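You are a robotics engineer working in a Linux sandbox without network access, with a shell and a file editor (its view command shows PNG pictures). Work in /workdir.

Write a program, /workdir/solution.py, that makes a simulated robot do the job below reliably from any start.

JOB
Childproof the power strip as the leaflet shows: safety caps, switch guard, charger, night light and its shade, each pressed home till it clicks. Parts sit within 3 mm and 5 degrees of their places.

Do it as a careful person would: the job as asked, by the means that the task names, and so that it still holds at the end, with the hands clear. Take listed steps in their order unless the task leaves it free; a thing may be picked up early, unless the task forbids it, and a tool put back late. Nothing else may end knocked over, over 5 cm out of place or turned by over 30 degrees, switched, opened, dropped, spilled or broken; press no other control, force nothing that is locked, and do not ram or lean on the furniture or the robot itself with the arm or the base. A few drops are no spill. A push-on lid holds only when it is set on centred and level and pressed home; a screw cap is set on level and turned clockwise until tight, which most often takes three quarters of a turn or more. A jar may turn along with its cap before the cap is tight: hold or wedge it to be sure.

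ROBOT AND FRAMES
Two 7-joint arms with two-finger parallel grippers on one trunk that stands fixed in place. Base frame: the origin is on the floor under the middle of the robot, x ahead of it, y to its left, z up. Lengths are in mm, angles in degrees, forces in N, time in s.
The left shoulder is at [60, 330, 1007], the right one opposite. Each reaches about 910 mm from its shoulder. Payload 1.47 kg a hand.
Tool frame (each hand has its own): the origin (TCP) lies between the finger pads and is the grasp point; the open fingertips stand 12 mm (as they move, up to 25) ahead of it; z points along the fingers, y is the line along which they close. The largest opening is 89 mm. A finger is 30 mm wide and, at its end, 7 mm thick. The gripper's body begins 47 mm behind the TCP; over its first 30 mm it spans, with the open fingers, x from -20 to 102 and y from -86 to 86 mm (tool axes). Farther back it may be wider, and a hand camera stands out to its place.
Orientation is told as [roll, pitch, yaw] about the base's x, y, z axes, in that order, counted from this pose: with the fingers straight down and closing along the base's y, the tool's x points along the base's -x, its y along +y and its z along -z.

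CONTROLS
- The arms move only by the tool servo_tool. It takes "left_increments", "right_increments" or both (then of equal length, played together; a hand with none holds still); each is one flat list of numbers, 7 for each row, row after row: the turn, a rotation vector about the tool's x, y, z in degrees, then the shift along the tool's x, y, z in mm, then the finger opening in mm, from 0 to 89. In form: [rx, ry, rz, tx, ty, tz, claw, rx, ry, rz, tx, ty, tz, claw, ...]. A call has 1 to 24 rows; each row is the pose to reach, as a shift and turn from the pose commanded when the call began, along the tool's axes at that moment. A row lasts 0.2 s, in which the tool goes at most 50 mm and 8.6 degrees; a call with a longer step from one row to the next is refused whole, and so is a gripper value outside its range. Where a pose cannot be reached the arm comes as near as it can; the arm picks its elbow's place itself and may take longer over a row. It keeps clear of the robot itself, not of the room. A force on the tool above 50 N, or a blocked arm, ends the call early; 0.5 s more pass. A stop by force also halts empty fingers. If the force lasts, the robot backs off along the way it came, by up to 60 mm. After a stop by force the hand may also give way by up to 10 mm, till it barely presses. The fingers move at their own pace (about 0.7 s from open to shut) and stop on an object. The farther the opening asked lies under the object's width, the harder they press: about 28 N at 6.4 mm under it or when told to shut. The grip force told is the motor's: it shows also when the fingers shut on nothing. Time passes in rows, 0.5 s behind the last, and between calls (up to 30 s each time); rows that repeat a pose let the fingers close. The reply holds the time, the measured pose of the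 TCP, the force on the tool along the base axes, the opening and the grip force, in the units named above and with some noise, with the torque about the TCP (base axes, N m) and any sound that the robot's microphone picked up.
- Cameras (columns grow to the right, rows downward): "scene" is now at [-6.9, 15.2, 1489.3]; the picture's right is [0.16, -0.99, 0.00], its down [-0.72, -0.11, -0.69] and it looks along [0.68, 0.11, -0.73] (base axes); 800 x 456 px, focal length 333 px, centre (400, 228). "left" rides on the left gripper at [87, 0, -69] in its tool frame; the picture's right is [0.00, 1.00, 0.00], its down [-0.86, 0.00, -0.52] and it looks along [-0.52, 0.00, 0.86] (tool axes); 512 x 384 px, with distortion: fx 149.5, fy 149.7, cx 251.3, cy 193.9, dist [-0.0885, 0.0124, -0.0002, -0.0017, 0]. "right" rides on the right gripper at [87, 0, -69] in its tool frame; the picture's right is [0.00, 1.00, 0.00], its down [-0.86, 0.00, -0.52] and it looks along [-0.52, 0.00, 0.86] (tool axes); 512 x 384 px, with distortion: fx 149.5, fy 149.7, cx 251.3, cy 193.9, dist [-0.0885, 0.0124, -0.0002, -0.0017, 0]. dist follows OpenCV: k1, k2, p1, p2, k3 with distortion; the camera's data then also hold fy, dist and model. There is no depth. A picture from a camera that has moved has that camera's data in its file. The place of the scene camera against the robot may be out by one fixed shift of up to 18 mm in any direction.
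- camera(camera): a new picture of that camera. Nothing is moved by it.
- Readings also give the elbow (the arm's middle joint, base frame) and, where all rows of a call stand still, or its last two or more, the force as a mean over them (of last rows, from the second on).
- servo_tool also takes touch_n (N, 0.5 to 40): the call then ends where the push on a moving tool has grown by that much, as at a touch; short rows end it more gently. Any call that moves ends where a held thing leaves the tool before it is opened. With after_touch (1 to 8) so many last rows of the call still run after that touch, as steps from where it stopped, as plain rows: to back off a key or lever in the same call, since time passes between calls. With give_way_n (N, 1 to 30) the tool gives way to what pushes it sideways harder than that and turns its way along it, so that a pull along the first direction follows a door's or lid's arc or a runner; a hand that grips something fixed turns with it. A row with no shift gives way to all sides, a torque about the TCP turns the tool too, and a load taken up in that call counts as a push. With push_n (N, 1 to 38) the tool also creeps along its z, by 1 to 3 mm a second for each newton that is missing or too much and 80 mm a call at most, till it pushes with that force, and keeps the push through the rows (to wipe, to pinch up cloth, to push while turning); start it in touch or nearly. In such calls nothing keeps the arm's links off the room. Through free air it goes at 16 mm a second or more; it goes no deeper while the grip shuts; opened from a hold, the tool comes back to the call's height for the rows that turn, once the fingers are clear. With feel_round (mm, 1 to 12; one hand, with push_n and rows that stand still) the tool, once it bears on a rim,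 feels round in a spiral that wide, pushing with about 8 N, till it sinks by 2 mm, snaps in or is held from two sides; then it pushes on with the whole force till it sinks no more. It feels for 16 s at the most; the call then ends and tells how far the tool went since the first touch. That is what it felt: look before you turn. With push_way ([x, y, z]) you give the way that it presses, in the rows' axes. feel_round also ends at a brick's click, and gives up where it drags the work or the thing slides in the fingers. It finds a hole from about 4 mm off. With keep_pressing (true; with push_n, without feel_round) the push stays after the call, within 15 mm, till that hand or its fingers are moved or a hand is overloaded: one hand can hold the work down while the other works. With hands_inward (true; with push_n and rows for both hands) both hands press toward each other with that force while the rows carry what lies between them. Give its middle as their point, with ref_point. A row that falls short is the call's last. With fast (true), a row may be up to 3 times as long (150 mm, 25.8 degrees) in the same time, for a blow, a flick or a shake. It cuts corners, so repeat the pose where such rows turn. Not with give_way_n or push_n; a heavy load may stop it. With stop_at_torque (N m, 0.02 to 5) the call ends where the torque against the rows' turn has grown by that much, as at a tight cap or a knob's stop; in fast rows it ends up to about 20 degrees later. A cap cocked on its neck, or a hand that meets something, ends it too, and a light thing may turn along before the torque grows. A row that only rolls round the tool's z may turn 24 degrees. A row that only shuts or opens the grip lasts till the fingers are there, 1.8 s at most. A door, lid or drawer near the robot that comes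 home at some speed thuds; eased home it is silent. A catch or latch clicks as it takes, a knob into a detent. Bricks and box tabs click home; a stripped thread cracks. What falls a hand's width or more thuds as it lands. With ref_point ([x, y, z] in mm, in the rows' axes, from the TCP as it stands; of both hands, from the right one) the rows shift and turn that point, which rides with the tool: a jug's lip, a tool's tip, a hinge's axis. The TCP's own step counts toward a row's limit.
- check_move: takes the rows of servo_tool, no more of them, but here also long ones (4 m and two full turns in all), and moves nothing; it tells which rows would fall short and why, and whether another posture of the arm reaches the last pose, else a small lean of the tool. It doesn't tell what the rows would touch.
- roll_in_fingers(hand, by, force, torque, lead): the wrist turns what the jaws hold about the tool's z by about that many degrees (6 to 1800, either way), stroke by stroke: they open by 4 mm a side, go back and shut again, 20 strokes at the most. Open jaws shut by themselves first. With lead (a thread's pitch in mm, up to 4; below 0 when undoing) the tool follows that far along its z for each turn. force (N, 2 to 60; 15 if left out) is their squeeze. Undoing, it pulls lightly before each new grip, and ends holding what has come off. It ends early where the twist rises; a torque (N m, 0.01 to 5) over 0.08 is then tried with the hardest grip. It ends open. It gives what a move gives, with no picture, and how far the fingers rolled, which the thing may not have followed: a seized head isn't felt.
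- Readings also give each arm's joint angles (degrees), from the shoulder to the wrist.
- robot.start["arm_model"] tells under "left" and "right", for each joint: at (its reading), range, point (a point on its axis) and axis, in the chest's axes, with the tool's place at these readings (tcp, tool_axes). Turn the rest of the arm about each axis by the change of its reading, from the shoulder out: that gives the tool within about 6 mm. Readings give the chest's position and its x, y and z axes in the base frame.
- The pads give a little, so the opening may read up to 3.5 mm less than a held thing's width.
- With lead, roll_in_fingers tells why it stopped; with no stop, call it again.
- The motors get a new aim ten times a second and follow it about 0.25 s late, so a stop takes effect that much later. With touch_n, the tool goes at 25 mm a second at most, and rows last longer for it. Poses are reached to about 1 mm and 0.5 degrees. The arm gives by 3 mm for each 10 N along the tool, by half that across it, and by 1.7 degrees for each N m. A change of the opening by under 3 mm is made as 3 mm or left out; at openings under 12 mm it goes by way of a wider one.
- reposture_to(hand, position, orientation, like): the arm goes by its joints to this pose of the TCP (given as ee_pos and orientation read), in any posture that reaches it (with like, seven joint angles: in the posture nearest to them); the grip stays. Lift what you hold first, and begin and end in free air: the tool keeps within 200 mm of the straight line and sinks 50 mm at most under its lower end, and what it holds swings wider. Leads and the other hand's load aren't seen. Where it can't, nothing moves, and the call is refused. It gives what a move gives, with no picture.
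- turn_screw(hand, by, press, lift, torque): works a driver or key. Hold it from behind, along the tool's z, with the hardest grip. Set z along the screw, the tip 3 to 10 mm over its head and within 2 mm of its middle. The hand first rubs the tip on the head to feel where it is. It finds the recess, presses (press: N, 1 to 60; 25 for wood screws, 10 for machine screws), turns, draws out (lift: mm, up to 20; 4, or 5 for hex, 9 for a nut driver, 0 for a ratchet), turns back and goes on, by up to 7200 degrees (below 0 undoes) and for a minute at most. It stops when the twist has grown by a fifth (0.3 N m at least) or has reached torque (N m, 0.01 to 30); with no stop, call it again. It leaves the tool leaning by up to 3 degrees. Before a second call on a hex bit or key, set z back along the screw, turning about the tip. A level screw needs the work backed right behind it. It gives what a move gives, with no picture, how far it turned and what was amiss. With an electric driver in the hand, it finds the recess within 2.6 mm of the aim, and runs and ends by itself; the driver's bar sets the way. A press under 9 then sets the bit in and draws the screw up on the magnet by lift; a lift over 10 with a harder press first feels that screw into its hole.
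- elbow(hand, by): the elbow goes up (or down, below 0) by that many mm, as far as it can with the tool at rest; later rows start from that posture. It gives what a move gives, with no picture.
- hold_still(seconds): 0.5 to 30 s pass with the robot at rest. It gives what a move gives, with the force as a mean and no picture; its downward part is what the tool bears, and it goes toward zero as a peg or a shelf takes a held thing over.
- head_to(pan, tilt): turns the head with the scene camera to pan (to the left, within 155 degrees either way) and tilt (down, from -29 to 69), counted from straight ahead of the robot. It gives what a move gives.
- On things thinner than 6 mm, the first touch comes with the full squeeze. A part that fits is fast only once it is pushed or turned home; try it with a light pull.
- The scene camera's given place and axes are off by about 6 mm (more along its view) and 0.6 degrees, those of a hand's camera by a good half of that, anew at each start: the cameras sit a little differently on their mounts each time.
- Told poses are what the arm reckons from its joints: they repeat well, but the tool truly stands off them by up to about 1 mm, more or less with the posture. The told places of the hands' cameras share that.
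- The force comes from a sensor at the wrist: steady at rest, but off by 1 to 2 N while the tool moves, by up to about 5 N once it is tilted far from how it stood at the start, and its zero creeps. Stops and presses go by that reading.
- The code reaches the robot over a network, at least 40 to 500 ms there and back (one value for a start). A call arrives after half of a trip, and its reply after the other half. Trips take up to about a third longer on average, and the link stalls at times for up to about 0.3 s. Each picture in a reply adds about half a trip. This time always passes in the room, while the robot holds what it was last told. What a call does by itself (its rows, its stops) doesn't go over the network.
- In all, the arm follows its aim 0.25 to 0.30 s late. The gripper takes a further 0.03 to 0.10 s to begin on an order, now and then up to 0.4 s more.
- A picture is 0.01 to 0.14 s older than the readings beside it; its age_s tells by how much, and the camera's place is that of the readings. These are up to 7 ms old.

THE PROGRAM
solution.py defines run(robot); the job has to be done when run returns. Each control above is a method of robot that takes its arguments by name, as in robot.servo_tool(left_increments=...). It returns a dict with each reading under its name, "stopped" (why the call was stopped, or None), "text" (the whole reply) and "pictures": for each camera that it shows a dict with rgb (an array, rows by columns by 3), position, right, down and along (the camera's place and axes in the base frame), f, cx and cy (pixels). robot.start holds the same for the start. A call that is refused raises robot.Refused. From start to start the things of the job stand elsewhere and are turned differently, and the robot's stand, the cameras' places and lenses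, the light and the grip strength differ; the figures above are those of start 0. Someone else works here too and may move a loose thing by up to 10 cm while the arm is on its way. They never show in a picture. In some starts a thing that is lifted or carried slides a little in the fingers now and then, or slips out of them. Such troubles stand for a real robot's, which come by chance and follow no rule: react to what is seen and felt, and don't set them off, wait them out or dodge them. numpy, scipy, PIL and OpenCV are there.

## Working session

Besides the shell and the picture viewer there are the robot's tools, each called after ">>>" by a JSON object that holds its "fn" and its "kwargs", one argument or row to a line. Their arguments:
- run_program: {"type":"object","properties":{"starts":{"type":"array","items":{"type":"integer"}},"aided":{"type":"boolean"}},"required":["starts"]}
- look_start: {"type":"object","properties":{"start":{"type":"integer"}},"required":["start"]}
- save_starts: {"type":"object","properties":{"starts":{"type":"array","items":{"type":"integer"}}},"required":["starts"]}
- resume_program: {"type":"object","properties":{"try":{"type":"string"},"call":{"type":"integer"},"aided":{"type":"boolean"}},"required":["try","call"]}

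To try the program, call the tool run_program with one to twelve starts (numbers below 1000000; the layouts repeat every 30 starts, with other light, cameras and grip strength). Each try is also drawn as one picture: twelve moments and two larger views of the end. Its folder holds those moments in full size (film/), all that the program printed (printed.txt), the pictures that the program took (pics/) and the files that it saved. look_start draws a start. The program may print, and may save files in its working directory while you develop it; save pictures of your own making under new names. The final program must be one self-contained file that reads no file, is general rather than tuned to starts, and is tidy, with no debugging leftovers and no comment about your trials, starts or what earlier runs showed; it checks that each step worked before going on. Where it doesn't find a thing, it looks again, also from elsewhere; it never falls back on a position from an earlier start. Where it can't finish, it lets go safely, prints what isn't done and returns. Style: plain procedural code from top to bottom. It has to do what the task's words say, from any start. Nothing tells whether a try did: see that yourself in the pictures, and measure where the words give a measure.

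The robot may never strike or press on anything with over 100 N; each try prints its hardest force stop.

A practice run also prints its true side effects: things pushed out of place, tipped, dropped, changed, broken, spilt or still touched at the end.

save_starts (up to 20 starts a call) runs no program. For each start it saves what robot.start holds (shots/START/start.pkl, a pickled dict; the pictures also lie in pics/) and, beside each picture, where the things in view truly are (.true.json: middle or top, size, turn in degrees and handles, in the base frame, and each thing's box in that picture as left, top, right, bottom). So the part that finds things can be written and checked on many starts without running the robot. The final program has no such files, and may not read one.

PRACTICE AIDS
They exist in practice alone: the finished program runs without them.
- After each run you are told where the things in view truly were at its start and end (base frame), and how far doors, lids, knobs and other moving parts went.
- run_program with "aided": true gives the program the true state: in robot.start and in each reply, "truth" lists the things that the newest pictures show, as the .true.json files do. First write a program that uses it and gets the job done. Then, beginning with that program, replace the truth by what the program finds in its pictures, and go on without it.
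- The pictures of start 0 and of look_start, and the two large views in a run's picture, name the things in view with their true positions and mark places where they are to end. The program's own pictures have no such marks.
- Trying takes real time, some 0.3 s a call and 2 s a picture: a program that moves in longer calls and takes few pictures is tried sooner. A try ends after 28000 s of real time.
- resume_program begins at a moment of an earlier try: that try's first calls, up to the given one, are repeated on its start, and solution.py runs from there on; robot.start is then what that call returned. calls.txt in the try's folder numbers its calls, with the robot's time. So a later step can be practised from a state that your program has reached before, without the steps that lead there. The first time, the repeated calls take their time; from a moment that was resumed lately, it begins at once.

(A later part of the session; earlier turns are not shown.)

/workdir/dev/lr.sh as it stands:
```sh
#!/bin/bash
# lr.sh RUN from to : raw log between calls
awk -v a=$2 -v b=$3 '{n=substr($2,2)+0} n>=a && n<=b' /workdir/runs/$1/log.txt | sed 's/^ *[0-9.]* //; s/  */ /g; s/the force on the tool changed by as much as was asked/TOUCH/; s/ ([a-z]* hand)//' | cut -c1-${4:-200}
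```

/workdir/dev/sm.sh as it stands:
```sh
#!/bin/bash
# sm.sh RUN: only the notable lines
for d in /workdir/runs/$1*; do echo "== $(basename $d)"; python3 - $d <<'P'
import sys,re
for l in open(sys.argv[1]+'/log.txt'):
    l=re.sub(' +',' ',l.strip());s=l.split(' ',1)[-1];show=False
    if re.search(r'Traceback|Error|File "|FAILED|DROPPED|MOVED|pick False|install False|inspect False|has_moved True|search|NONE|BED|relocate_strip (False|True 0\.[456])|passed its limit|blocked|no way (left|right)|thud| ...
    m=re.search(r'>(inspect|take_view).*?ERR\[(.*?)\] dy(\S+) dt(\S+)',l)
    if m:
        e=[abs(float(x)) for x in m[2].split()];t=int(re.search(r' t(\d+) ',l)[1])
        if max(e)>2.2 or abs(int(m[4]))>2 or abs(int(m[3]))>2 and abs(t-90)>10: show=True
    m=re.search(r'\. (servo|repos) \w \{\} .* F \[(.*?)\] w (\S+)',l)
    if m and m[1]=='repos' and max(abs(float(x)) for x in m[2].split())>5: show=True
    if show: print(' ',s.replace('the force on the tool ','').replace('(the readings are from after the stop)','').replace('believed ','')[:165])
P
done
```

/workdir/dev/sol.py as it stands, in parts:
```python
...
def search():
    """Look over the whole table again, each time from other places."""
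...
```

>>> {"fn": "run_program", "kwargs": {
  "starts": [60,67,76,78,79,81,82,84,85,86,88,64],
  "aided": true
}}

```text
start 60: the program did not end by itself; ended at 72 s after 34 calls; force stops 0; side effects: none; picture: runs/021_start60/film.png
truly, at the start (base frame, mm): power strip middle [674.0, 121.0, 767.0], turned 134.0 degrees; outlet safety cap middle [700.0, 325.0, 761.0], turned 3.0 degrees; outlet safety cap middle [857.0, -7.0, 752.0], turned -30.0 degrees; outlet safety cap middle [654.0, -262.0, 752.0], turned 56.0 degrees; switch guard middle [815.0, -180.0, 775.0], turned -78.0 degrees; wall charger middle [847.0, -249.0, 761.0], turned -88.0 degrees; plug-in night light middle [680.0, 515.0, 762.0], turned 23.0 degrees; night light shade middle [815.0, 320.0, 782.0], turned -90.0 degrees; left plug parts board middle [730.0, 370.0, 753.0], turned -90.0 degrees
truly, at the end (base frame, mm): power strip middle [674.0, 121.0, 767.0], turned 134.0 degrees; outlet safety cap middle [655.0, 415.0, 761.0], turned -86.0 degrees; outlet safety cap middle [700.0, 325.0, 761.0], turned 3.0 degrees; outlet safety cap middle [857.0, -7.0, 752.0], turned -30.0 degrees; outlet safety cap middle [654.0, -262.0, 752.0], turned 56.0 degrees; switch guard middle [815.0, -180.0, 775.0], turned -78.0 degrees; wall charger middle [847.0, -249.0, 761.0], turned -88.0 degrees; plug-in night light middle [680.0, 515.0, 762.0], turned 23.0 degrees; night light shade middle [815.0, 320.0, 782.0], turned -90.0 degrees; right plug parts board middle [730.0, -130.0, 753.0], turned -90.0 degrees; left plug parts board middle [730.0, 370.0, 753.0], turned -90.0 degrees; power strip leaflet middle [1019.0, 43.0, 873.0], turned -92.0 degrees

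start 67: the program did not end by itself; ended at 52 s after 34 calls; force stops 0; side effects: none; picture: runs/021_start67/film.png
truly, at the start (base frame, mm): power strip middle [616.0, 85.0, 767.0], turned -92.0 degrees; outlet safety cap middle [555.0, 365.0, 761.0], turned -86.0 degrees; outlet safety cap middle [600.0, 275.0, 761.0], turned 3.0 degrees; outlet safety cap middle [509.0, -288.0, 752.0], turned -45.0 degrees; outlet safety cap middle [568.0, -216.0, 761.0], turned 174.0 degrees; switch guard middle [682.0, -236.0, 775.0], turned -86.0 degrees; wall charger middle [788.0, -115.0, 759.0], turned 47.0 degrees; plug-in night light middle [688.0, 490.0, 762.0], turned 1.0 degrees; night light shade middle [715.0, 270.0, 782.0], turned -90.0 degrees; right plug parts board middle [604.0, -175.0, 753.0], turned -98.0 degrees; left plug parts board middle [630.0, 320.0, 753.0], turned -90.0 degrees
truly, at the end (base frame, mm): power strip middle [616.0, 85.0, 767.0], turned -92.0 degrees; outlet safety cap middle [555.0, 365.0, 761.0], turned -86.0 degrees; outlet safety cap middle [600.0, 275.0, 761.0], turned 3.0 degrees; outlet safety cap middle [509.0, -288.0, 752.0], turned -45.0 degrees; outlet safety cap middle [568.0, -216.0, 761.0], turned 174.0 degrees; switch guard middle [682.0, -236.0, 775.0], turned -86.0 degrees; wall charger middle [788.0, -115.0, 759.0], turned 47.0 degrees; plug-in night light middle [688.0, 490.0, 762.0], turned 1.0 degrees; night light shade middle [715.0, 270.0, 782.0], turned -90.0 degrees; right plug parts board middle [604.0, -175.0, 753.0], turned -98.0 degrees; power strip leaflet middle [911.0, 76.0, 873.0], turned -87.0 degrees; left plug parts board middle [630.0, 320.0, 753.0], turned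 -90.0 degrees

start 76: the program ran to its end; ended at 668 s after 334 calls; force stops 0; side effects: none; picture: runs/021_start76/film.png
truly, at the start (base frame, mm): power strip middle [664.0, 105.0, 767.0], turned -29.0 degrees; outlet safety cap middle [654.0, 490.0, 753.0], turned 43.0 degrees; outlet safety cap middle [533.0, 501.0, 752.0], turned 28.0 degrees; outlet safety cap middle [605.0, -85.0, 761.0], turned -95.0 degrees; outlet safety cap middle [792.0, -243.0, 755.0], turned 0.0 degrees; switch guard middle [765.0, -180.0, 775.0], turned -78.0 degrees; wall charger middle [725.0, -85.0, 777.0], turned -84.0 degrees; plug-in night light middle [725.0, 415.0, 775.0], turned -93.0 degrees; night light shade middle [765.0, 320.0, 782.0], turned -90.0 degrees; left plug parts board middle [680.0, 370.0, 753.0], turned -90.0 degrees; right plug parts board middle [680.0, -130.0, 753.0], turned -90.0 degrees
truly, at the end (base frame, mm): power strip middle [663.0, 105.0, 767.0], turned -28.0 degrees; outlet safety cap middle [669.0, 62.0, 782.0], turned -28.0 degrees; outlet safety cap middle [702.0, 123.0, 782.0], turned -28.0 degrees; outlet safety cap middle [620.0, 89.0, 782.0], turned -28.0 degrees; outlet safety cap middle [719.0, 36.0, 782.0], turned -28.0 degrees; switch guard middle [588.0, 145.0, 795.0], turned -28.0 degrees; wall charger middle [751.0, 96.0, 797.0], turned -28.0 degrees; plug-in night light middle [652.0, 149.0, 795.0], turned -28.0 degrees; night light shade middle [652.0, 149.0, 827.0], turned -115.0 degrees
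calls 334 pics 58 cpu 115 fitted 8

start 78: the program ran to its end; ended at 743 s after 358 calls; force stops 0; side effects: none; picture: runs/021_start78/film.png
truly, at the start (base frame, mm): power strip middle [636.0, -31.0, 767.0], turned 179.0 degrees; outlet safety cap middle [640.0, 378.0, 752.0], turned -89.0 degrees; outlet safety cap middle [623.0, 212.0, 761.0], turned 0.0 degrees; outlet safety cap middle [604.0, -183.0, 761.0], turned -100.0 degrees; outlet safety cap middle [513.0, -199.0, 752.0], turned -41.0 degrees; switch guard middle [756.0, -291.0, 775.0], turned -83.0 degrees; wall charger middle [724.0, -193.0, 777.0], turned -89.0 degrees; plug-in night light middle [866.0, 329.0, 761.0], turned -110.0 degrees; night light shade middle [738.0, 201.0, 782.0], turned -93.0 degrees; right plug parts board middle [675.0, -234.0, 753.0], turned -95.0 degrees; left plug parts board middle [656.0, 255.0, 753.0], turned -93.0 degrees; small laundry bin middle [855.0, -485.0, 777.0], turned -90.0 degrees; orange t-shirt middle [867.0, -493.0, 773.0], its own corners (two of the hem, then the upper outer ends) [[812.0, -523.0, 746.0], [823.0, -458.0, 746.0], [848.0, -408.0, 748.0], [894.0, -516.0, 745.0]], the middle of its top edge [867.0, -431.0, 771.0], 21% lying open
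truly, at the end (base frame, mm): power strip middle [636.0, -31.0, 767.0], turned 179.0 degrees; outlet safety cap middle [610.0, 3.0, 782.0], turned 179.0 degrees; outlet safety cap middle [554.0, 3.0, 782.0], turned 179.0 degrees; outlet safety cap middle [610.0, -65.0, 782.0], turned 179.0 degrees; outlet safety cap middle [666.0, 3.0, 782.0], turned 179.0 degrees; switch guard middle [721.0, -32.0, 795.0], turned -1.0 degrees; wall charger middle [554.0, -64.0, 797.0], turned 179.0 degrees; plug-in night light middle [666.0, -66.0, 795.0], turned 179.0 degrees; night light shade middle [666.0, -66.0, 827.0], turned -98.0 degrees
calls 358 pics 62 cpu 103 fitted 8

start 79: the program ran to its end; ended at 641 s after 351 calls; force stops 0; side effects: none; picture: runs/021_start79/film.png
truly, at the start (base frame, mm): power strip middle [625.0, -1.0, 767.0], turned 17.0 degrees; outlet safety cap middle [470.0, 276.0, 752.0], turned 10.0 degrees; outlet safety cap middle [609.0, 350.0, 752.0], turned 177.0 degrees; outlet safety cap middle [531.0, -160.0, 752.0], turned 142.0 degrees; outlet safety cap middle [678.0, -233.0, 761.0], turned 35.0 degrees; switch guard middle [715.0, -330.0, 775.0], turned -78.0 degrees; wall charger middle [601.0, -432.0, 760.0], turned 172.0 degrees; plug-in night light middle [732.0, 355.0, 762.0], turned -80.0 degrees; night light shade middle [715.0, 170.0, 782.0], turned -90.0 degrees; left plug parts board middle [630.0, 220.0, 753.0], turned -90.0 degrees; right plug parts board middle [630.0, -280.0, 753.0], turned -90.0 degrees
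truly, at the end (base frame, mm): power strip middle [625.0, -1.0, 767.0], turned 17.0 degrees; outlet safety cap middle [660.0, -26.0, 782.0], turned 17.0 degrees; outlet safety cap middle [640.0, 39.0, 782.0], turned 17.0 degrees; outlet safety cap middle [713.0, -10.0, 782.0], turned 17.0 degrees; outlet safety cap middle [606.0, -42.0, 782.0], turned 17.0 degrees; switch guard middle [544.0, -26.0, 795.0], turned 17.0 degrees; wall charger middle [694.0, 55.0, 797.0], turned 17.0 degrees; plug-in night light middle [586.0, 22.0, 795.0], turned 17.0 degrees; night light shade middle [586.0, 22.0, 827.0], turned -133.0 degrees
calls 351 pics 63 cpu 100 fitted 8

start 81: the program ran to its end; ended at 913 s after 410 calls; force stops 1, the hardest at 94 N; side effects: none; picture: runs/021_start81/film.png
truly, at the start (base frame, mm): power strip middle [718.0, -138.0, 767.0], turned 94.0 degrees; outlet safety cap middle [478.0, 101.0, 752.0], turned 146.0 degrees; outlet safety cap middle [707.0, 246.0, 752.0], turned 135.0 degrees; outlet safety cap middle [605.0, -518.0, 752.0], turned 152.0 degrees; outlet safety cap middle [538.0, -243.0, 752.0], turned -178.0 degrees; switch guard middle [715.0, -430.0, 775.0], turned -78.0 degrees; wall charger middle [675.0, -335.0, 777.0], turned -84.0 degrees; plug-in night light middle [448.0, 170.0, 761.0], turned 13.0 degrees; night light shade middle [715.0, 70.0, 782.0], turned -90.0 degrees; right plug parts board middle [630.0, -380.0, 753.0], turned -90.0 degrees; left plug parts board middle [630.0, 120.0, 753.0], turned -90.0 degrees
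truly, at the end (base frame, mm): power strip middle [718.0, -138.0, 767.0], turned 94.0 degrees; outlet safety cap middle [754.0, -166.0, 782.0], turned 94.0 degrees; outlet safety cap middle [682.0, -115.0, 782.0], turned 94.0 degrees; outlet safety cap middle [746.0, -54.0, 782.0], turned 94.0 degrees; outlet safety cap middle [750.0, -110.0, 782.0], turned 94.0 degrees; switch guard middle [724.0, -223.0, 795.0], turned -86.0 degrees; wall charger middle [678.0, -59.0, 797.0], turned 94.0 degrees; plug-in night light middle [686.0, -171.0, 795.0], turned 94.0 degrees; night light shade middle [686.0, -171.0, 827.0], turned -81.0 degrees; right plug parts board middle [630.0, -380.0, 753.0], turned -90.0 degrees
calls 410 pics 67 cpu 105 fitted 8

start 82: the program ran to its end; ended at 692 s after 300 calls; force stops 0; side effects: none; picture: runs/021_start82/film.png
truly, at the start (base frame, mm): power strip middle [634.0, 119.0, 767.0], turned -44.0 degrees; outlet safety cap middle [497.0, 488.0, 753.0], turned 57.0 degrees; outlet safety cap middle [600.0, 325.0, 761.0], turned 3.0 degrees; outlet safety cap middle [468.0, -160.0, 752.0], turned 168.0 degrees; outlet safety cap middle [571.0, -243.0, 752.0], turned -38.0 degrees; switch guard middle [715.0, -180.0, 775.0], turned -78.0 degrees; wall charger middle [675.0, -85.0, 777.0], turned -84.0 degrees; plug-in night light middle [645.0, 497.0, 761.0], turned -40.0 degrees; night light shade middle [715.0, 320.0, 782.0], turned -90.0 degrees; left plug parts board middle [630.0, 370.0, 753.0], turned -90.0 degrees
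truly, at the end (base frame, mm): power strip middle [634.0, 119.0, 767.0], turned -44.0 degrees; outlet safety cap middle [629.0, 76.0, 782.0], turned -44.0 degrees; outlet safety cap middle [589.0, 115.0, 782.0], turned -44.0 degrees; outlet safety cap middle [677.0, 125.0, 782.0], turned -44.0 degrees; outlet safety cap middle [669.0, 37.0, 782.0], turned -44.0 degrees; switch guard middle [573.0, 178.0, 795.0], turned -44.0 degrees; wall charger middle [717.0, 86.0, 797.0], turned -44.0 degrees; plug-in night light middle [636.0, 164.0, 796.0], turned -44.0 degrees; night light shade middle [636.0, 164.0, 827.0], turned -104.0 degrees; left plug parts board middle [630.0, 370.0, 753.0], turned -90.0 degrees
calls 300 pics 54 cpu 92 fitted 8

start 84: the program ran to its end; ended at 668 s after 307 calls; force stops 0; side effects: none; picture: runs/021_start84/film.png
truly, at the start (base frame, mm): power strip middle [696.0, 14.0, 767.0], turned -102.0 degrees; outlet safety cap middle [526.0, 312.0, 761.0], turned -85.0 degrees; outlet safety cap middle [759.0, 342.0, 752.0], turned 169.0 degrees; outlet safety cap middle [545.0, -187.0, 761.0], turned -95.0 degrees; outlet safety cap middle [468.0, -273.0, 752.0], turned 171.0 degrees; switch guard middle [706.0, -281.0, 775.0], turned -78.0 degrees; wall charger middle [665.0, -186.0, 777.0], turned -84.0 degrees; plug-in night light middle [570.0, 446.0, 765.0], turned 98.0 degrees; night light shade middle [688.0, 221.0, 782.0], turned -89.0 degrees; left plug parts board middle [602.0, 269.0, 753.0], turned -89.0 degrees; right plug parts board middle [620.0, -231.0, 753.0], turned -90.0 degrees
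truly, at the end (base frame, mm): power strip middle [696.0, 14.0, 767.0], turned -102.0 degrees; outlet safety cap middle [724.0, -19.0, 781.0], turned -102.0 degrees; outlet safety cap middle [669.0, 50.0, 781.0], turned -102.0 degrees; outlet safety cap middle [645.0, -59.0, 782.0], turned -102.0 degrees; outlet safety cap middle [657.0, -4.0, 782.0], turned -102.0 degrees; switch guard middle [714.0, 97.0, 795.0], turned -102.0 degrees; wall charger middle [712.0, -74.0, 797.0], turned -102.0 degrees; plug-in night light middle [736.0, 36.0, 795.0], turned -102.0 degrees; night light shade middle [736.0, 36.0, 827.0], turned -103.0 degrees; left plug parts board middle [602.0, 269.0, 753.0], turned -89.0 degrees
calls 307 pics 57 cpu 95 fitted 8

start 85: the program did not end by itself; ended at 672 s after 346 calls; force stops 0; side effects: none; picture: runs/021_start85/film.png
truly, at the start (base frame, mm): power strip middle [710.0, 170.0, 767.0], turned -90.0 degrees; outlet safety cap middle [530.0, 448.0, 752.0], turned -117.0 degrees; outlet safety cap middle [528.0, 310.0, 752.0], turned 23.0 degrees; outlet safety cap middle [597.0, -21.0, 761.0], turned -95.0 degrees; outlet safety cap middle [643.0, -111.0, 761.0], turned -178.0 degrees; switch guard middle [758.0, -115.0, 775.0], turned -78.0 degrees; wall charger middle [717.0, -20.0, 777.0], turned -84.0 degrees; plug-in night light middle [879.0, 435.0, 761.0], turned -164.0 degrees; night light shade middle [765.0, 370.0, 782.0], turned -90.0 degrees; right plug parts board middle [672.0, -66.0, 753.0], turned -90.0 degrees
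truly, at the end (base frame, mm): power strip middle [710.0, 170.0, 767.0], turned -90.0 degrees; outlet safety cap middle [676.0, 88.0, 782.0], turned -90.0 degrees; outlet safety cap middle [744.0, 144.0, 782.0], turned -90.0 degrees; outlet safety cap middle [676.0, 144.0, 782.0], turned -90.0 degrees; outlet safety cap middle [676.0, 200.0, 782.0], turned -90.0 degrees; switch guard middle [617.0, -105.0, 775.0], turned -13.0 degrees; wall charger middle [717.0, -20.0, 777.0], turned -84.0 degrees; plug-in night light middle [879.0, 435.0, 761.0], turned -164.0 degrees; night light shade middle [765.0, 370.0, 782.0], turned -90.0 degrees; right plug parts board middle [672.0, -66.0, 753.0], turned -90.0 degrees; left plug parts board middle [680.0, 420.0, 753.0], turned -90.0 degrees

start 86: the program ran to its end; ended at 747 s after 325 calls; force stops 0; side effects: none; picture: runs/021_start86/film.png
truly, at the start (base frame, mm): power strip middle [710.0, 120.0, 767.0], turned -90.0 degrees; outlet safety cap middle [604.0, 415.0, 761.0], turned -91.0 degrees; outlet safety cap middle [646.0, 492.0, 753.0], turned 84.0 degrees; outlet safety cap middle [546.0, -24.0, 752.0], turned 99.0 degrees; outlet safety cap middle [622.0, -194.0, 761.0], turned -179.0 degrees; switch guard middle [736.0, -200.0, 775.0], turned -79.0 degrees; wall charger middle [697.0, -105.0, 777.0], turned -85.0 degrees; plug-in night light middle [545.0, 216.0, 761.0], turned 24.0 degrees; night light shade middle [756.0, 307.0, 782.0], turned -95.0 degrees; right plug parts board middle [652.0, -149.0, 753.0], turned -91.0 degrees; left plug parts board middle [675.0, 364.0, 753.0], turned -95.0 degrees
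truly, at the end (base frame, mm): power strip middle [708.0, 120.0, 767.0], turned -89.0 degrees; outlet safety cap middle [673.0, 149.0, 781.0], turned -89.0 degrees; outlet safety cap middle [674.0, 93.0, 782.0], turned -89.0 degrees; outlet safety cap middle [742.0, 94.0, 781.0], turned -89.0 degrees; outlet safety cap middle [675.0, 37.0, 782.0], turned -89.0 degrees; switch guard middle [706.0, 205.0, 795.0], turned -89.0 degrees; wall charger middle [743.0, 39.0, 797.0], turned -89.0 degrees; plug-in night light middle [741.0, 150.0, 796.0], turned -89.0 degrees; night light shade middle [741.0, 150.0, 827.0], turned -106.0 degrees
calls 325 pics 59 cpu 100 fitted 8

start 88: the program did not end by itself; ended at 59 s after 34 calls; force stops 0; side effects: none; picture: runs/021_start88/film.png
truly, at the start (base frame, mm): power strip middle [667.0, 68.0, 767.0], turned -174.0 degrees; outlet safety cap middle [541.0, 385.0, 752.0], turned -155.0 degrees; outlet safety cap middle [600.0, 225.0, 761.0], turned 3.0 degrees; outlet safety cap middle [538.0, -101.0, 755.0], turned -178.0 degrees; outlet safety cap middle [608.0, -358.0, 752.0], turned 71.0 degrees; switch guard middle [715.0, -280.0, 775.0], turned -78.0 degrees; wall charger middle [687.0, -78.0, 759.0], turned -106.0 degrees; plug-in night light middle [626.0, 434.0, 761.0], turned 42.0 degrees; night light shade middle [715.0, 220.0, 782.0], turned -90.0 degrees; right plug parts board middle [630.0, -230.0, 753.0], turned -90.0 degrees; left plug parts board middle [630.0, 270.0, 753.0], turned -90.0 degrees
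truly, at the end (base frame, mm): power strip middle [667.0, 68.0, 767.0], turned -174.0 degrees; outlet safety cap middle [541.0, 385.0, 752.0], turned -155.0 degrees; outlet safety cap middle [600.0, 225.0, 761.0], turned 3.0 degrees; outlet safety cap middle [538.0, -101.0, 755.0], turned -178.0 degrees; outlet safety cap middle [608.0, -358.0, 752.0], turned 71.0 degrees; switch guard middle [715.0, -280.0, 775.0], turned -78.0 degrees; wall charger middle [687.0, -78.0, 759.0], turned -106.0 degrees; plug-in night light middle [626.0, 434.0, 761.0], turned 42.0 degrees; night light shade middle [715.0, 220.0, 782.0], turned -90.0 degrees; left plug parts board middle [630.0, 270.0, 753.0], turned -90.0 degrees; right plug parts board middle [630.0, -230.0, 753.0], turned -90.0 degrees; power strip leaflet middle [946.0, 65.0, 873.0], turned -88.0 degrees

start 64: the program did not end by itself; ended at 51 s after 34 calls; force stops 0; side effects: none; picture: runs/021_start64/film.png
truly, at the start (base frame, mm): power strip middle [681.0, 117.0, 767.0], turned -158.0 degrees; outlet safety cap middle [696.0, 474.0, 753.0], turned 100.0 degrees; outlet safety cap middle [710.0, 315.0, 761.0], turned 5.0 degrees; outlet safety cap middle [661.0, -75.0, 761.0], turned -104.0 degrees; outlet safety cap middle [692.0, -170.0, 761.0], turned 173.0 degrees; switch guard middle [805.0, -193.0, 775.0], turned -87.0 degrees; wall charger middle [780.0, -93.0, 777.0], turned -93.0 degrees; plug-in night light middle [781.0, 408.0, 775.0], turned -91.0 degrees; night light shade middle [825.0, 314.0, 782.0], turned -88.0 degrees; right plug parts board middle [728.0, -130.0, 753.0], turned -99.0 degrees
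truly, at the end (base frame, mm): power strip middle [681.0, 117.0, 767.0], turned -158.0 degrees; outlet safety cap middle [696.0, 474.0, 753.0], turned 100.0 degrees; outlet safety cap middle [710.0, 315.0, 761.0], turned 5.0 degrees; outlet safety cap middle [661.0, -75.0, 761.0], turned -104.0 degrees; outlet safety cap middle [692.0, -170.0, 761.0], turned 173.0 degrees; switch guard middle [805.0, -193.0, 775.0], turned -87.0 degrees; wall charger middle [780.0, -93.0, 777.0], turned -93.0 degrees; plug-in night light middle [781.0, 408.0, 775.0], turned -91.0 degrees; night light shade middle [825.0, 314.0, 782.0], turned -88.0 degrees; right plug parts board middle [728.0, -130.0, 753.0], turned -99.0 degrees; left plug parts board middle [738.0, 361.0, 753.0], turned -88.0 degrees; power strip leaflet middle [1003.0, 101.0, 873.0], turned -94.0 degrees
```

```bash
cd /workdir/dev && for s in 60 67 88 64 85; do echo == $s; tail -12 ../runs/021_start$s/log.txt | cut -c1-200; done | head -90; grep -n -B8 -A8 '94 N' ../runs/021_start81/log.txt | sed 's/^[0-9]*[-:] *[0-9.]* //; s/  */ /g' | cut -c1-260
```

```text
== 60
   0.0 c0 survey 
  30.6 c18  >find_strip 0.64
  71.2 c34  >calibrate (np.float64(0.82), 9)
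  71.2 c34  >find_parts ['guard', '0.86 guard@[ 954.5 -664.8  764.1] y-166 t91']
== 67
   0.0 c0 survey 
  21.8 c18  >find_strip 0.68
  51.5 c34  >calibrate (np.float64(0.86), 9)
  51.5 c34  >find_parts ['guard', '1.28 guard@[ 681.  -236.4  775.2] y94 t0']
== 88
   0.0 c0 survey 
  23.9 c18  >find_strip 0.68
  58.6 c34  >calibrate (np.float64(0.87), 10)
  58.6 c34  >find_parts ['guard', '1.31 guard@[ 715.8 -280.2  775.1] y101 t0']
  58.6 c34  >find_parts ['shade', '1.35 shade@[715.7 219.6 782.5] y2 t0']
== 64
   0.0 c0 survey 
  20.9 c18  >find_strip 0.67
  50.9 c34  >calibrate (np.float64(1.0), 9)
  50.9 c34  >find_parts ['guard', '1.29 guard@[ 805.3 -191.4  775. ] y94 t0']
  50.9 c34  >find_parts ['shade', '1.36 shade@[825.6 315.3 783.5] y-1 t0']
== 85
 610.0 c312  >find_parts ['guard', '0.72 guard@[ 680.3 -595.   749. ] y0 t0']
 614.4 c314  >recognise n1 q0.27 lead 17 guard@[ 660.  -614.5  749. ] y179 t0 ERR[  43.  -509.5  -26. ] dy12 dt0
 618.9 c316  >recognise n2 q0.34 lead 31 guard@[ 680.7 -618.2  748.9] y90 t0 ERR[  63.7 -513.2  -26.1] dy-77 dt0
 625.2 c318  >recognise n3 q0.07 lead 175 guard@[ 711.7 -603.4  759.1] y-124 t90 ERR[  94.7 -498.4  -15.9] dy69 dt90
 625.2 c318  >recognise n1 q0.26 lead 16 guard@[ 777.2 -698.2  755. ] y-151 t90 ERR[ 160.2 -593.2  -20. ] dy42 dt90
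 625.2 c318  >recognise n1 q0.07 lead 79 guard@[ 626.4 -713.1  749. ] y85 t180 ERR[   9.4 -608.1  -26. ] dy-82 dt180
 625.2 c318  >recognise n1 q0.10 lead 1 guard@[ 730.7 -755.4  749. ] y102 t0 ERR[ 113.7 -650.4  -26. ] dy-65 dt0
 625.2 c318  >find_parts ['guard', '0.76 guard@[ 777.2 -698.2  755. ] y-151 t90']
 631.8 c320  >recognise n1 q0.30 lead 9 guard@[ 749.3 -690.2  749. ] y87 t0 ERR[ 132.3 -585.2  -26. ] dy-80 dt0
 631.8 c320 >inspect False guard@[ 749.3 -690.2  749. ] y87 t0 ERR[ 132.3 -585.2  -26. ] dy-80 dt0 q0.30 sure False views 1
 631.8 c320 search 
 671.0 c346  >relocate_strip True 0.97 strip [709.7 171.3 786.4] y-89.9 true [710.0, 170.0] -90.0
c111 . servo r {} [750.7, -155.5, 842.8] [0.2, 14.2, -84.8] F [0.2 0. 9.5] w 0.0 
c112 . servo r {} [750.5, -155.4, 842.3] [0.4, 14.2, -84.8] F [ 1.1 0.2 11. ] w 0.0 
c113 . servo r {} [750.6, -155.2, 842.1] [0.6, 14.2, -84.7] F [ 0.1 0.1 14.1] w 0.0 
c114 . servo r {} [751.3, -154.3, 842.0] [0.7, 14.2, -84.7] F [-0.5 0.5 17.2] w 0.0 
c115 . servo r {} [750.5, -153.8, 841.6] [0.9, 14.2, -84.7] F [ 0.1 0.7 19.2] w 0.0 
c116 . servo r {} [746.3, -151.7, 826.4] [0.0, 14.3, -84.7] F [-1.2 2.5 8.4] w 0.0 
c117 . servo r {} [746.2, -151.8, 826.2] [0.2, 14.4, -84.7] F [-0.3 2.2 10.5] w 0.0 
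c118 . servo r {} [746.3, -150.2, 825.4] [0.5, 14.4, -84.6] F [ 0.9 3. 12. ] w 0.0 
c119 . servo r {} [742.7, -151.8, 812.7] [-0.5, 14.0, -84.9] F [ 0.7 -0.7 0.1] w 0.0 1 (right hand): the force on the tool passed its limit at 94 N (the readings are from after the stop) wrist [ 675.9 -226.9 1050.2] q [0.5, 60.7, 20.3, 53.5, -3.9, 66.7, -83.0]
c121 >press_on_top -12.3
c121 press_on_top 
c123 . servo r {'touch_n': 4} [753.9, -156.8, 823.3] [0.1, 14.4, -85.3] F [ 0.5 -0.5 -0.1] w 0.0 
c123 >lower 0.3
c126 >press_on_top -4.6
c126 >install False
c126 inspect cap
c129 >recognise n1 q0.83 lead 17 cap@[ 750.8 -183.9 796.7] y118 t71 ERR[-0.2 1.1 -1.3] dy5 dt14
```

```bash
cd /workdir/dev && cat ../runs/021_start60/printed.txt | tail -5; ls -la ../runs/021_start60 | head -20; free -m; cat /sys/fs/cgroup/memory.max /sys/fs/cgroup/memory.events 2>/dev/null; bash lr.sh 021_start81 84 112 200
```

```text
total 1808
drwxr-xr-x  4 agent agent    4096 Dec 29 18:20 .
drwxr-xr-x 51 agent agent    4096 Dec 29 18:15 ..
-rw-r--r--  1 agent agent     680 Jan  1  1970 calls.txt
drwxr-xr-x  2 agent agent    4096 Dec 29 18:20 film
-rw-r--r--  1 agent agent 1739977 Jan  1  1970 film.png
-rw-r--r--  1 agent agent     173 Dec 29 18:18 log.txt
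drwxr-xr-x  2 agent agent    4096 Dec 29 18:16 pics
-rw-r--r--  1 agent agent       0 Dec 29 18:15 printed.txt
-rw-r--r--  1 agent agent   82396 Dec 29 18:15 solution.py
               total        used        free      shared  buff/cache   available
Mem:            3984         347        3466          13         396        3637
Swap:              0           0           0
c84 . servo r {'touch_n': 4} [462.3, 113.9, 783.7] [0.1, -42.0, -33.9] F [ 0.4 -0.1 0. ] w 52.0 
c84 >lower 0.2
c87 >pick True cap@[479. 102.3 753.1] y146 t57 ERR[1. 1.3 1.1] dy-0 dt0 w 36.0
c87 install [-30. -34. 0.]
c90 >take_view held cap@[ 754. -164.4 828.1] y94 t0 ERR[ 0. -2.4 1.1] dy0 dt-4
c90 >relocate_strip True 0.99 strip [ 718.2 -137.1 786.4] y94.3 true [718.0, -138.0] 94.0
c92 . servo r {'touch_n': 4} [755.6, -179.1, 836.0] [0.0, 15.0, -85.8] F [ 0.2 -0.4 0.5] w 36.0 12: TOUCH 
c92 >lower 20.9
c93 . servo r {'push_n': 30, 'feel_round': 4} [756.6, -174.7, 833.1] [-0.3, 15.7, -82.6] F [-7.8 1.3 9.1] w 36.0 [[0.8, 4.4, -3.0]] 
c95 >take_view held cap@[ 757.6 -163.7 820.7] y97 t0 ERR[ 0.6 -5.7 -2.3] dy-0 dt-15
c95 >relocate_strip True 0.98 strip [ 718.4 -137.3 786.4] y94.3 true [718.0, -138.0] 94.0
c97 . servo r {'touch_n': 4} [759.2, -182.5, 833.3] [0.3, 14.2, -83.0] F [ 0.1 -0.5 0.5] w 36.0 11: TOUCH 
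c97 >lower 18.2
c98 . servo r {'push_n': 30, 'feel_round': 4} [762.9, -184.9, 829.8] [0.8, 15.1, -79.7] F [1.8 1.9 6.9] w 36.0 [[3.4, -2.0, -3.4]] 
c100 >take_view held cap@[ 759.1 -173.4 819.2] y100 t1 ERR[ 1.1 -8.4 -3.8] dy-1 dt-24
c100 >relocate_strip True 0.98 strip [ 718.2 -137.2 786.4] y94.3 true [718.0, -138.0] 94.0
c102 . servo r {'touch_n': 4} [753.0, -181.2, 830.5] [0.0, 14.2, -88.5] F [ 0.2 -0.8 -0.1] w 36.0 12: TOUCH 
c102 >lower 15.4
c103 . servo r {'push_n': 30, 'feel_round': 4} [751.0, -191.7, 825.4] [0.3, 14.4, -85.3] F [3.2 0.1 6.8] w 36.0 [[-2.2, -10.5, -5.0]] 
c105 press_on_top 
c108 . servo r {'touch_n': 4} [750.4, -156.0, 843.3] [-0.5, 14.1, -84.9] F [ 0. -0.3 0. ] w 0.0 7: TOUCH 
c108 >lower 20.3
c110 . servo r {} [750.9, -155.8, 843.0] [0.0, 14.2, -84.9] F [-0.3 0.3 6.5] w 0.0 
c111 . servo r {} [750.7, -155.5, 842.8] [0.2, 14.2, -84.8] F [0.2 0. 9.5] w 0.0 
c112 . servo r {} [750.5, -155.4, 842.3] [0.4, 14.2, -84.8] F [ 1.1 0.2 11. ] w 0.0 
```

```bash
cd /workdir/dev && bash sm.sh 021 | cut -c1-150
```

```text
== 021_start60
== 021_start64
== 021_start67
== 021_start76
  c125 >inspect True cap@[ 793.6 -246.2 753.3] y94 t57 ERR[ 1.6 -3.2 -1.7] dy94 dt-10 q0.30 sure False views 4
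  c125 >plan NONE
  c125 >plan_shunt BED right cost 1.2 lean 22>22 w38 to [ 568.6 -329.7 754.7]
  c143 MOVED small laundry bin [855.0, -385.0, 777.0] [850.0, -397.0, 777.0]
  c145 >inspect True cap@[ 576.1 -327.9 754.9] y-87 t67 ERR[ 0.1 0.1 -0.1] dy3 dt0 q0.70 sure True views 2
  c146 >swing no way right [ 547.6 -329.2 825.1]
  c147 >swing no way right [ 547.6 -329.2 825.1]
  c147 >travel FAILED right [ 547.6 -329.2 767. ] at [ 330.3 -519.8 1000.1]
  c147 >pick False cap@[ 576.1 -327.9 754.9] y-87 t67 ERR[ 0.1 0.1 -0.1] dy3 dt0 w 50.0
  c209 >take_view held guard@[590.3 146.7 830.6] y151 t0 ERR[2.3 0.7 0.6] dy-0 dt0
== 021_start78
  c81 >plan NONE
  c81 >plan_shunt BED left cost -0.2 lean 0>0 w34 to [565.9 516.3 755. ]
  c220 >plan NONE
  c220 >plan_shunt BED left cost 1.5 lean 30>30 w60 to [573.8 516.1 761. ]
  c236 >swing no way left [565.6 521.5 820.2]
  c237 >swing no way left [ 330. 520. 1000.]
  c242 >still_held DROPPED
  c249 >plan NONE
  c249 >plan_shunt BED left cost 3.3 lean 15>45 w52 to [573. 518.5 770.3]
  c280 >take_view held light@[583.5 303.1 826.2] y147 t0 ERR[0.5 0.1 5.2] dy0 dt-3
== 021_start79
  c61 >plan NONE
  c61 >plan_shunt BED left cost 0.8 lean 0>0 w36 to [544.1 472. 754.7]
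  c121 >take_view held cap@[660.5 -26.1 828.8] y17 t0 ERR[ 2.5 -1.1 3.8] dy0 dt0
  c309 >has_moved True like -1.00 share 0.00
  c309 >pick False shade@[714.1 169.7 783.4] y2 t0 ERR[ 58.1 -36.3 0.4] dy0 dt0 w 58.0
== 021_start81
  c47 >take_view held cap@[555.6 165.4 810.9] y150 t0 ERR[ 1.6 -0.6 3.9] dy0 dt-4
  c90 >take_view held cap@[ 754. -164.4 828.1] y94 t0 ERR[ 0. -2.4 1.1] dy0 dt-4
  c95 >take_view held cap@[ 757.6 -163.7 820.7] y97 t0 ERR[ 0.6 -5.7 -2.3] dy-0 dt-15
  c100 >take_view held cap@[ 759.1 -173.4 819.2] y100 t1 ERR[ 1.1 -8.4 -3.8] dy-1 dt-24
  c119 . servo r {} [742.7, -151.8, 812.7] [-0.5, 14.0, -84.9] F [ 0.7 -0.7 0.1] w 0.0 1 (right hand): passed its limit at 94 N  wrist [ 675.9 -226.9 
  c126 >install False
  c134 >inspect True cap@[ 750.2 -182.6 799.5] y119 t70 ERR[-0.8 2.4 1.5] dy6 dt13 q0.73 sure True views 3
  c152 >take_view held cap@[ 555.9 -333.8 811.1] y-180 t0 ERR[-2.1 -0.8 -1.9] dy2 dt-14
  c200 >take_view held cap@[ 750. -108.5 827. ] y94 t0 ERR[-0. 0.5 3. ] dy-1 dt-1
  c337 >take_view held light@[556.2 165.5 826. ] y-90 t0 ERR[1.2 1.5 3. ] dy-0 dt-2
== 021_start82
  c125 >plan NONE
  c125 >plan_shunt BED right cost -0.1 lean 0>0 w36 to [ 554.6 -430.7 754.7]
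== 021_start84
  c69 >take_view held cap@[573.2 223.1 810.7] y151 t0 ERR[-0.8 0.1 0.7] dy0 dt-3
  c113 >take_view held cap@[657.1 -5.3 826.8] y-102 t0 ERR[1.1 0.7 1.8] dy-0 dt-4
  c214 >plan NONE
  c214 >plan_shunt BED left cost -1.4 lean 15>30 w44 to [551.9 471.7 761. ]
== 021_start85
  c44 >take_view held cap@[676. 201.4 827.5] y-90 t0 ERR[1. 2.4 0.5] dy0 dt0
  c75 >plan NONE
  c75 >plan_shunt BED left cost 0.1 lean 0>0 w36 to [566.1 149.8 754.7]
  c113 >take_view held cap@[676.2 88.7 827.7] y-90 t0 ERR[ 0.2 2.7 -0.3] dy0 dt0
  c190 >has_moved True like -1.00 share 0.00
  c190 >pick False guard@[595.9 -18. 775.2] y121 t0 ERR[-21.1 87. 0.2] dy-46 dt0 w 46.4
  c194 >inspect False guard@[595.9 -18. 775.2] y121 t0 ERR[-21.1 87. 0.2] dy-46 dt0 q0.69 sure True views 2
  c194 search
  c238 >inspect False guard@[ 857.6 -494.4 748.7] y180 t0 ERR[ 240.6 -389.4 -26.3] dy13 dt0 q0.41 sure False views 1
  c238 search
  c285 >inspect False guard@[ 650.6 -747.7 749. ] y101 t0 ERR[ 33.6 -642.7 -26. ] dy-66 dt0 q0.75 sure False views 2
  c285 search
  c320 >inspect False guard@[ 749.3 -690.2 749. ] y87 t0 ERR[ 132.3 -585.2 -26. ] dy-80 dt0 q0.30 sure False views 1
  c320 search
== 021_start86
  c97 >plan NONE
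  c97 >plan_shunt BED right cost -0.2 lean 0>0 w34 to [ 568.5 -329.3 755. ]
== 021_start88
```

```bash
cd /workdir/dev && bash lr.sh 021_start85 176 238 170 | grep -v '^c[0-9]* \. '; bash lr.sh 021_start78 218 243 190
```

```text
c176 >take_view held guard@[597.6 -20.2 824.9] y120 t0 ERR[ 0.6 0.8 -1.1] dy-0 dt0
c178 >lower -0.3
c180 inspect guard
c183 >recognise n1 q0.99 lead 999 guard@[596.1 -17.9 774.9] y121 t0 ERR[-0.9 2.1 -0.1] dy1 dt0
c186 >recognise n2 q0.69 lead 997 guard@[595.9 -18. 775.2] y121 t0 ERR[-1.1 2. 0.2] dy1 dt0
c186 >inspect True guard@[595.9 -18. 775.2] y121 t0 ERR[-1.1 2. 0.2] dy1 dt0 q0.69 sure True views 2
c186 >plan GOAL left cost 1.6 lean 0>0 w30 to [709.5 256.6 786.4]
c186 pick 
c190 >has_moved True like -1.00 share 0.00
c190 >pick False guard@[595.9 -18. 775.2] y121 t0 ERR[-21.1 87. 0.2] dy-46 dt0 w 46.4
c190 inspect guard
c194 >recognise n1 q-1.00 lead 3 guard@[597. -19.8 775.2] y121 t0 ERR[-20. 85.2 0.2] dy-46 dt0
c194 >find_parts ['guard']
c194 >inspect False guard@[595.9 -18. 775.2] y121 t0 ERR[-21.1 87. 0.2] dy-46 dt0 q0.69 sure True views 2
c194 search 
c219 >relocate_strip True 0.99 strip [709.8 171.4 786.4] y-89.8 true [710.0, 170.0] -90.0
c219 >find_parts ['guard', '0.62 guard@[ 822.2 -664. 749.3] y91 t2']
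c219 inspect guard
c222 >recognise n1 q0.31 lead 20 guard@[ 814.3 -698.1 755. ] y94 t90 ERR[ 197.3 -593.1 -20. ] dy-73 dt90
c225 >recognise n2 q0.29 lead 0 guard@[ 821. -730.2 748.6] y119 t0 ERR[ 204. -625.2 -26.4] dy-48 dt0
c227 >recognise n3 q0.19 lead 1 guard@[ 796.2 -741. 755.7] y92 t90 ERR[ 179.2 -636. -19.3] dy-75 dt90
c227 >recognise n1 q0.09 lead 33 guard@[ 732.5 -608.4 749. ] y129 t180 ERR[ 115.5 -503.4 -26. ] dy-38 dt180
c227 >recognise n1 q0.06 lead 24 guard@[ 731.4 -606.1 749. ] y134 t180 ERR[ 114.4 -501.1 -26. ] dy-33 dt180
c227 >recognise n1 q0.33 lead 7 guard@[ 767.4 -608.1 763.5] y89 t84 ERR[ 150.4 -503.1 -11.5] dy-78 dt84
c227 >find_parts ['guard', '0.82 guard@[ 767.4 -608.1 763.5] y89 t84']
c230 >recognise n1 q0.17 lead 2 guard@[ 799.9 -625.8 755. ] y179 t90 ERR[ 182.9 -520.8 -20. ] dy12 dt90
c230 >recognise n1 q0.20 lead 5 guard@[ 800.5 -622.4 759. ] y-76 t90 ERR[ 183.5 -517.4 -16. ] dy-63 dt90
c230 >recognise n1 q0.09 lead 9 guard@[ 823. -586.4 755. ] y150 t90 ERR[ 206. -481.4 -20. ] dy-17 dt90
c230 >recognise n1 q0.20 lead 5 guard@[ 800.5 -622.4 759. ] y-76 t90 ERR[ 183.5 -517.4 -16. ] dy-63 dt90
c230 >find_parts ['guard', '0.70 guard@[ 800.5 -622.4 759. ] y-76 t90']
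c232 >recognise n1 q0.43 lead 39 guard@[ 793.4 -589.5 755. ] y-92 t90 ERR[ 176.4 -484.5 -20. ] dy-79 dt90
c234 >recognise n2 q0.15 lead 4 guard@[ 794.3 -566.6 755.1] y83 t90 ERR[ 177.3 -461.6 -19.9] dy-84 dt90
c234 >recognise n1 q0.25 lead 14 guard@[ 818. -555.9 759. ] y-135 t90 ERR[ 201. -450.9 -16. ] dy58 dt90
c234 >recognise n1 q0.21 lead 23 guard@[ 810.3 -631.4 749. ] y100 t0 ERR[ 193.3 -526.4 -26. ] dy-67 dt0
c234 >recognise n1 q0.34 lead 4 guard@[ 826.2 -555.2 759. ] y-78 t90 ERR[ 209.2 -450.2 -16. ] dy-65 dt90
c234 >find_parts ['guard', '0.84 guard@[ 826.2 -555.2 759. ] y-78 t90']
c236 >recognise n1 q0.17 lead 20 guard@[ 854.7 -529.6 749. ] y9 t180 ERR[ 237.7 -424.6 -26. ] dy22 dt180
c236 >recognise n1 q0.05 lead 7 guard@[ 851.3 -513.1 749. ] y2 t180 ERR[ 234.3 -408.1 -26. ] dy15 dt180
c236 >recognise n1 q0.06 lead 20 guard@[ 827.3 -516.2 749. ] y112 t180 ERR[ 210.3 -411.2 -26. ] dy-55 dt180
c236 >recognise n1 q0.06 lead 25 guard@[ 863.1 -513.4 749. ] y77 t180 ERR[ 246.1 -408.4 -26. ] dy-90 dt180
c236 >find_parts ['guard', '0.56 guard@[ 827.3 -516.2 749. ] y112 t180']
c238 >recognise n1 q0.41 lead 14 guard@[ 857.6 -494.4 748.7] y180 t0 ERR[ 240.6 -389.4 -26.3] dy13 dt0
c238 >inspect False guard@[ 857.6 -494.4 748.7] y180 t0 ERR[ 240.6 -389.4 -26.3] dy13 dt0 q0.41 sure False views 1
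c238 search 
c220 >recognise n2 q0.85 lead 102 light@[865.9 329.2 760.8] y-110 t90 ERR[-0.1 0.2 -0.2] dy0 dt0
c220 >inspect True light@[865.9 329.2 760.8] y-110 t90 ERR[-0.1 0.2 -0.2] dy0 dt0 q0.85 sure True views 2
c220 >plan NONE
c220 >plan_shunt BED left cost 1.5 lean 30>30 w60 to [573.8 516.1 761. ]
c220 pick 
c225 >has_moved False like 0.89 share 0.95
c227 . servo l {'touch_n': 4} [871.1, 324.7, 768.9] [-0.3, -30.0, -35.2] F [-0.5 0.7 0. ] w 76.0 
c227 >lower -0.1
c230 >pick True light@[866. 329.2 760.8] y-110 t90 ERR[ 0. 0.2 -0.2] dy-0 dt0 w 55.2
c230 put_down 
c231 REFUSED reposture_to it found no way there; nothing moved
c236 . repos l {} [693.3, 489.4, 811.4] [-11.6, 5.4, -177.7] F [-0.5 0.7 -0.5] w 25.1 stopped: the held thing left the tool 
c236 >swing no way left [565.6 521.5 820.2]
c237 . repos l {} [693.4, 489.4, 811.1] [-11.6, 5.4, -177.7] F [-0.2 0.7 -0.2] w 0.0 stopped: the held thing left the tool 
c237 >swing no way left [ 330. 520. 1000.]
c242 >still_held DROPPED
c242 inspect light
```

View /workdir/runs/021_start85/film.png

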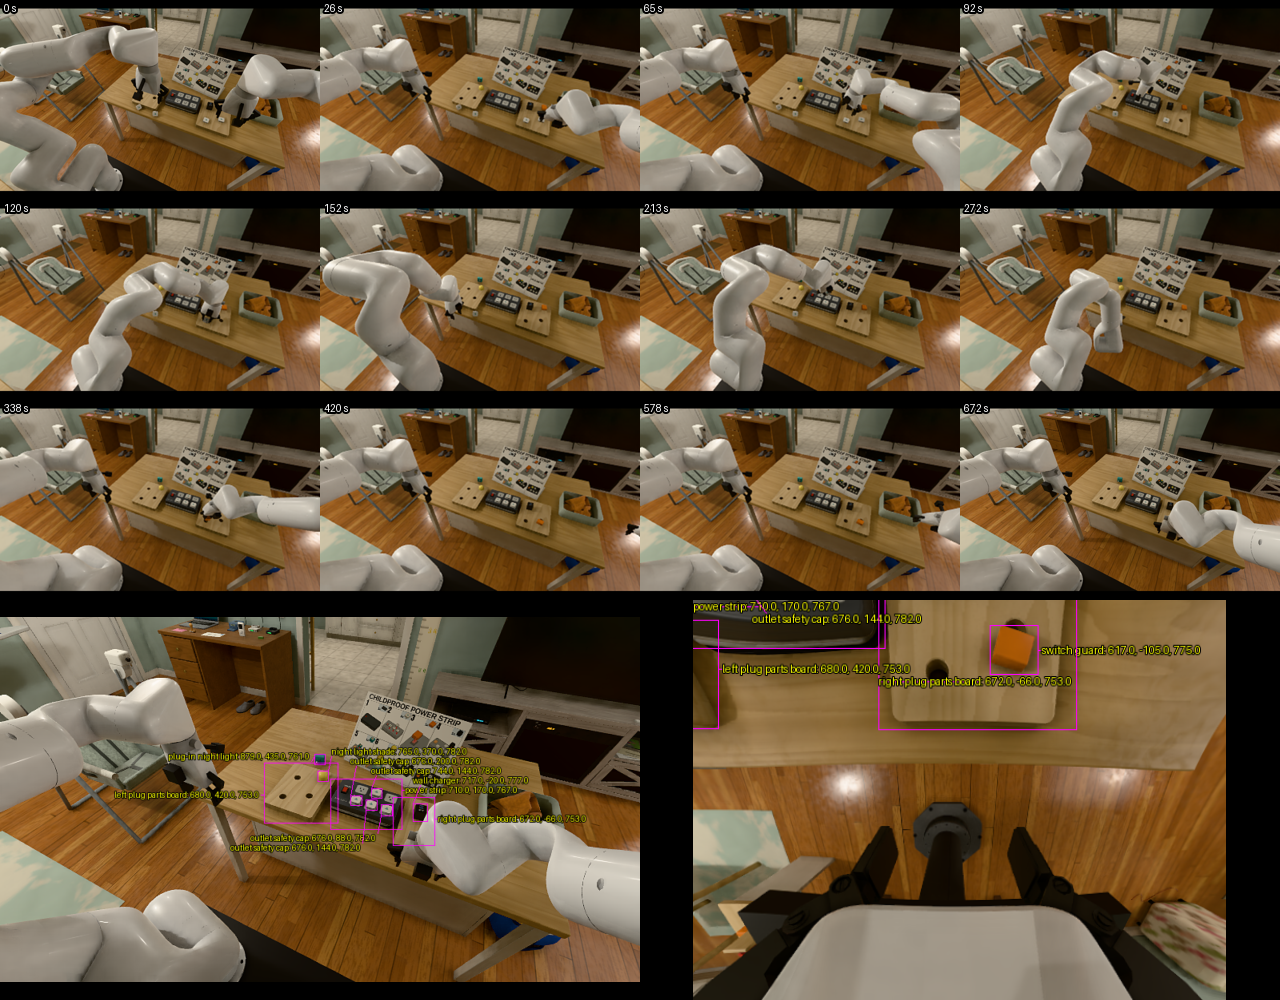

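```bash
cd /workdir/dev; bash lr.sh 021_start76 108 147 170; grep -c MOVED ../runs/0{17,18,19,20,21}*/log.txt | grep -v ':0'; python - <<'P'
import re,glob
# how often did a 2nd/3rd insertion attempt succeed; touch heights in press_on_top
for f in sorted(glob.glob('/workdir/runs/0[12][0-9]*/log.txt')):
    if f.split('/')[3]<'017': continue
    n=None;H=[]
    L=open(f).read().split('\n')
    for i,l in enumerate(L):
        if re.search(r' install \[',l): n=0;H=[];top=False
        if n is not None and 'take_view held' in l: n+=1;k=re.search(r'held (\w+)',l)[1]
        if n is not None and ' press_on_top' in l: top=True
        if n is not None and top and '>lower' in l: H.append(l.split()[-1])
        if '>install' in l:
            if n>1 or any(float(h)>5 for h in H) or len(H)>1: print(f.split('/')[3],l.split()[1],k,'tries',n,H,l.split()[-1])
            n=None
P
```

```text
c109 . servo l {'touch_n': 4} [703.1, 122.0, 825.8] [0.0, 0.2, 61.0] F [ 1.6 -1.3 -1.8] w 34.0 14: TOUCH 
c109 >lower 14.1
c110 . servo l {'push_n': 30, 'feel_round': 4} [703.9, 122.2, 812.5] [1.4, 0.9, 60.8] F [ 0.1 -0.6 -0.4] w 34.0 snap 15: it sank and bears again, or is held from two side
c112 >install True
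c112 inspect cap
c115 >recognise n1 q0.57 lead 3 cap@[ 793.3 -244.4 752.1] y91 t57 ERR[ 1.3 -1.4 -2.9] dy91 dt-10
c119 >recognise n2 q0.36 lead 24 cap@[ 794.7 -247.2 754.5] y107 t54 ERR[ 2.7 -4.2 -0.5] dy107 dt-13
c121 >recognise n3 q0.28 lead 33 cap@[ 794.4 -243.6 755.5] y-1 t67 ERR[ 2.4 -0.6 0.5] dy-1 dt0
c125 >recognise n4 q0.30 lead 36 cap@[ 793.6 -246.2 753.3] y94 t57 ERR[ 1.6 -3.2 -1.7] dy94 dt-10
c125 >inspect True cap@[ 793.6 -246.2 753.3] y94 t57 ERR[ 1.6 -3.2 -1.7] dy94 dt-10 q0.30 sure False views 4
c125 >plan NONE
c125 >plan_shunt BED right cost 1.2 lean 22>22 w38 to [ 568.6 -329.7 754.7]
c125 pick 
c128 >has_moved False like 0.36 share 0.53
c130 . servo r {'touch_n': 4} [784.7, -242.8, 785.0] [20.0, -9.4, -89.2] F [0.1 0. 0.1] w 47.2 
c130 >lower -0.2
c133 >pick True cap@[ 793.5 -246.5 753.3] y94 t57 ERR[ 1.5 -3.5 -1.7] dy94 dt-10 w 36.4
c133 put_down 
c137 . servo r {'touch_n': 3} [576.9, -320.7, 785.7] [20.4, -9.4, -179.2] F [-0.7 -0.5 2.9] w 36.0 
c137 >lower 1.1
c139 inspect cap
c143 MOVED small laundry bin [855.0, -385.0, 777.0] [850.0, -397.0, 777.0]
c143 >recognise n1 q0.76 lead 179 cap@[ 574.9 -328.4 755.4] y-89 t67 ERR[-1.1 -0.4 0.4] dy1 dt0
c145 >recognise n2 q0.70 lead 999 cap@[ 576.1 -327.9 754.9] y-87 t67 ERR[ 0.1 0.1 -0.1] dy3 dt0
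c145 >inspect True cap@[ 576.1 -327.9 754.9] y-87 t67 ERR[ 0.1 0.1 -0.1] dy3 dt0 q0.70 sure True views 2
c145 >plan STAND right cost 6.5 lean 67>0 w34 to [605.4 -84.2 766. ]
c145 pick 
c146 >swing no way right [ 547.6 -329.2 825.1]
c147 >swing no way right [ 547.6 -329.2 825.1]
c147 >travel FAILED right [ 547.6 -329.2 767. ] at [ 330.3 -519.8 1000.1]
c147 >pick False cap@[ 576.1 -327.9 754.9] y-87 t67 ERR[ 0.1 0.1 -0.1] dy3 dt0 w 50.0
c147 inspect cap
../runs/019_start44/log.txt:3
../runs/021_start76/log.txt:1Traceback (most recent call last):
  File "<stdin>", line 13, in <module>
NameError: name 'k' is not defined
```

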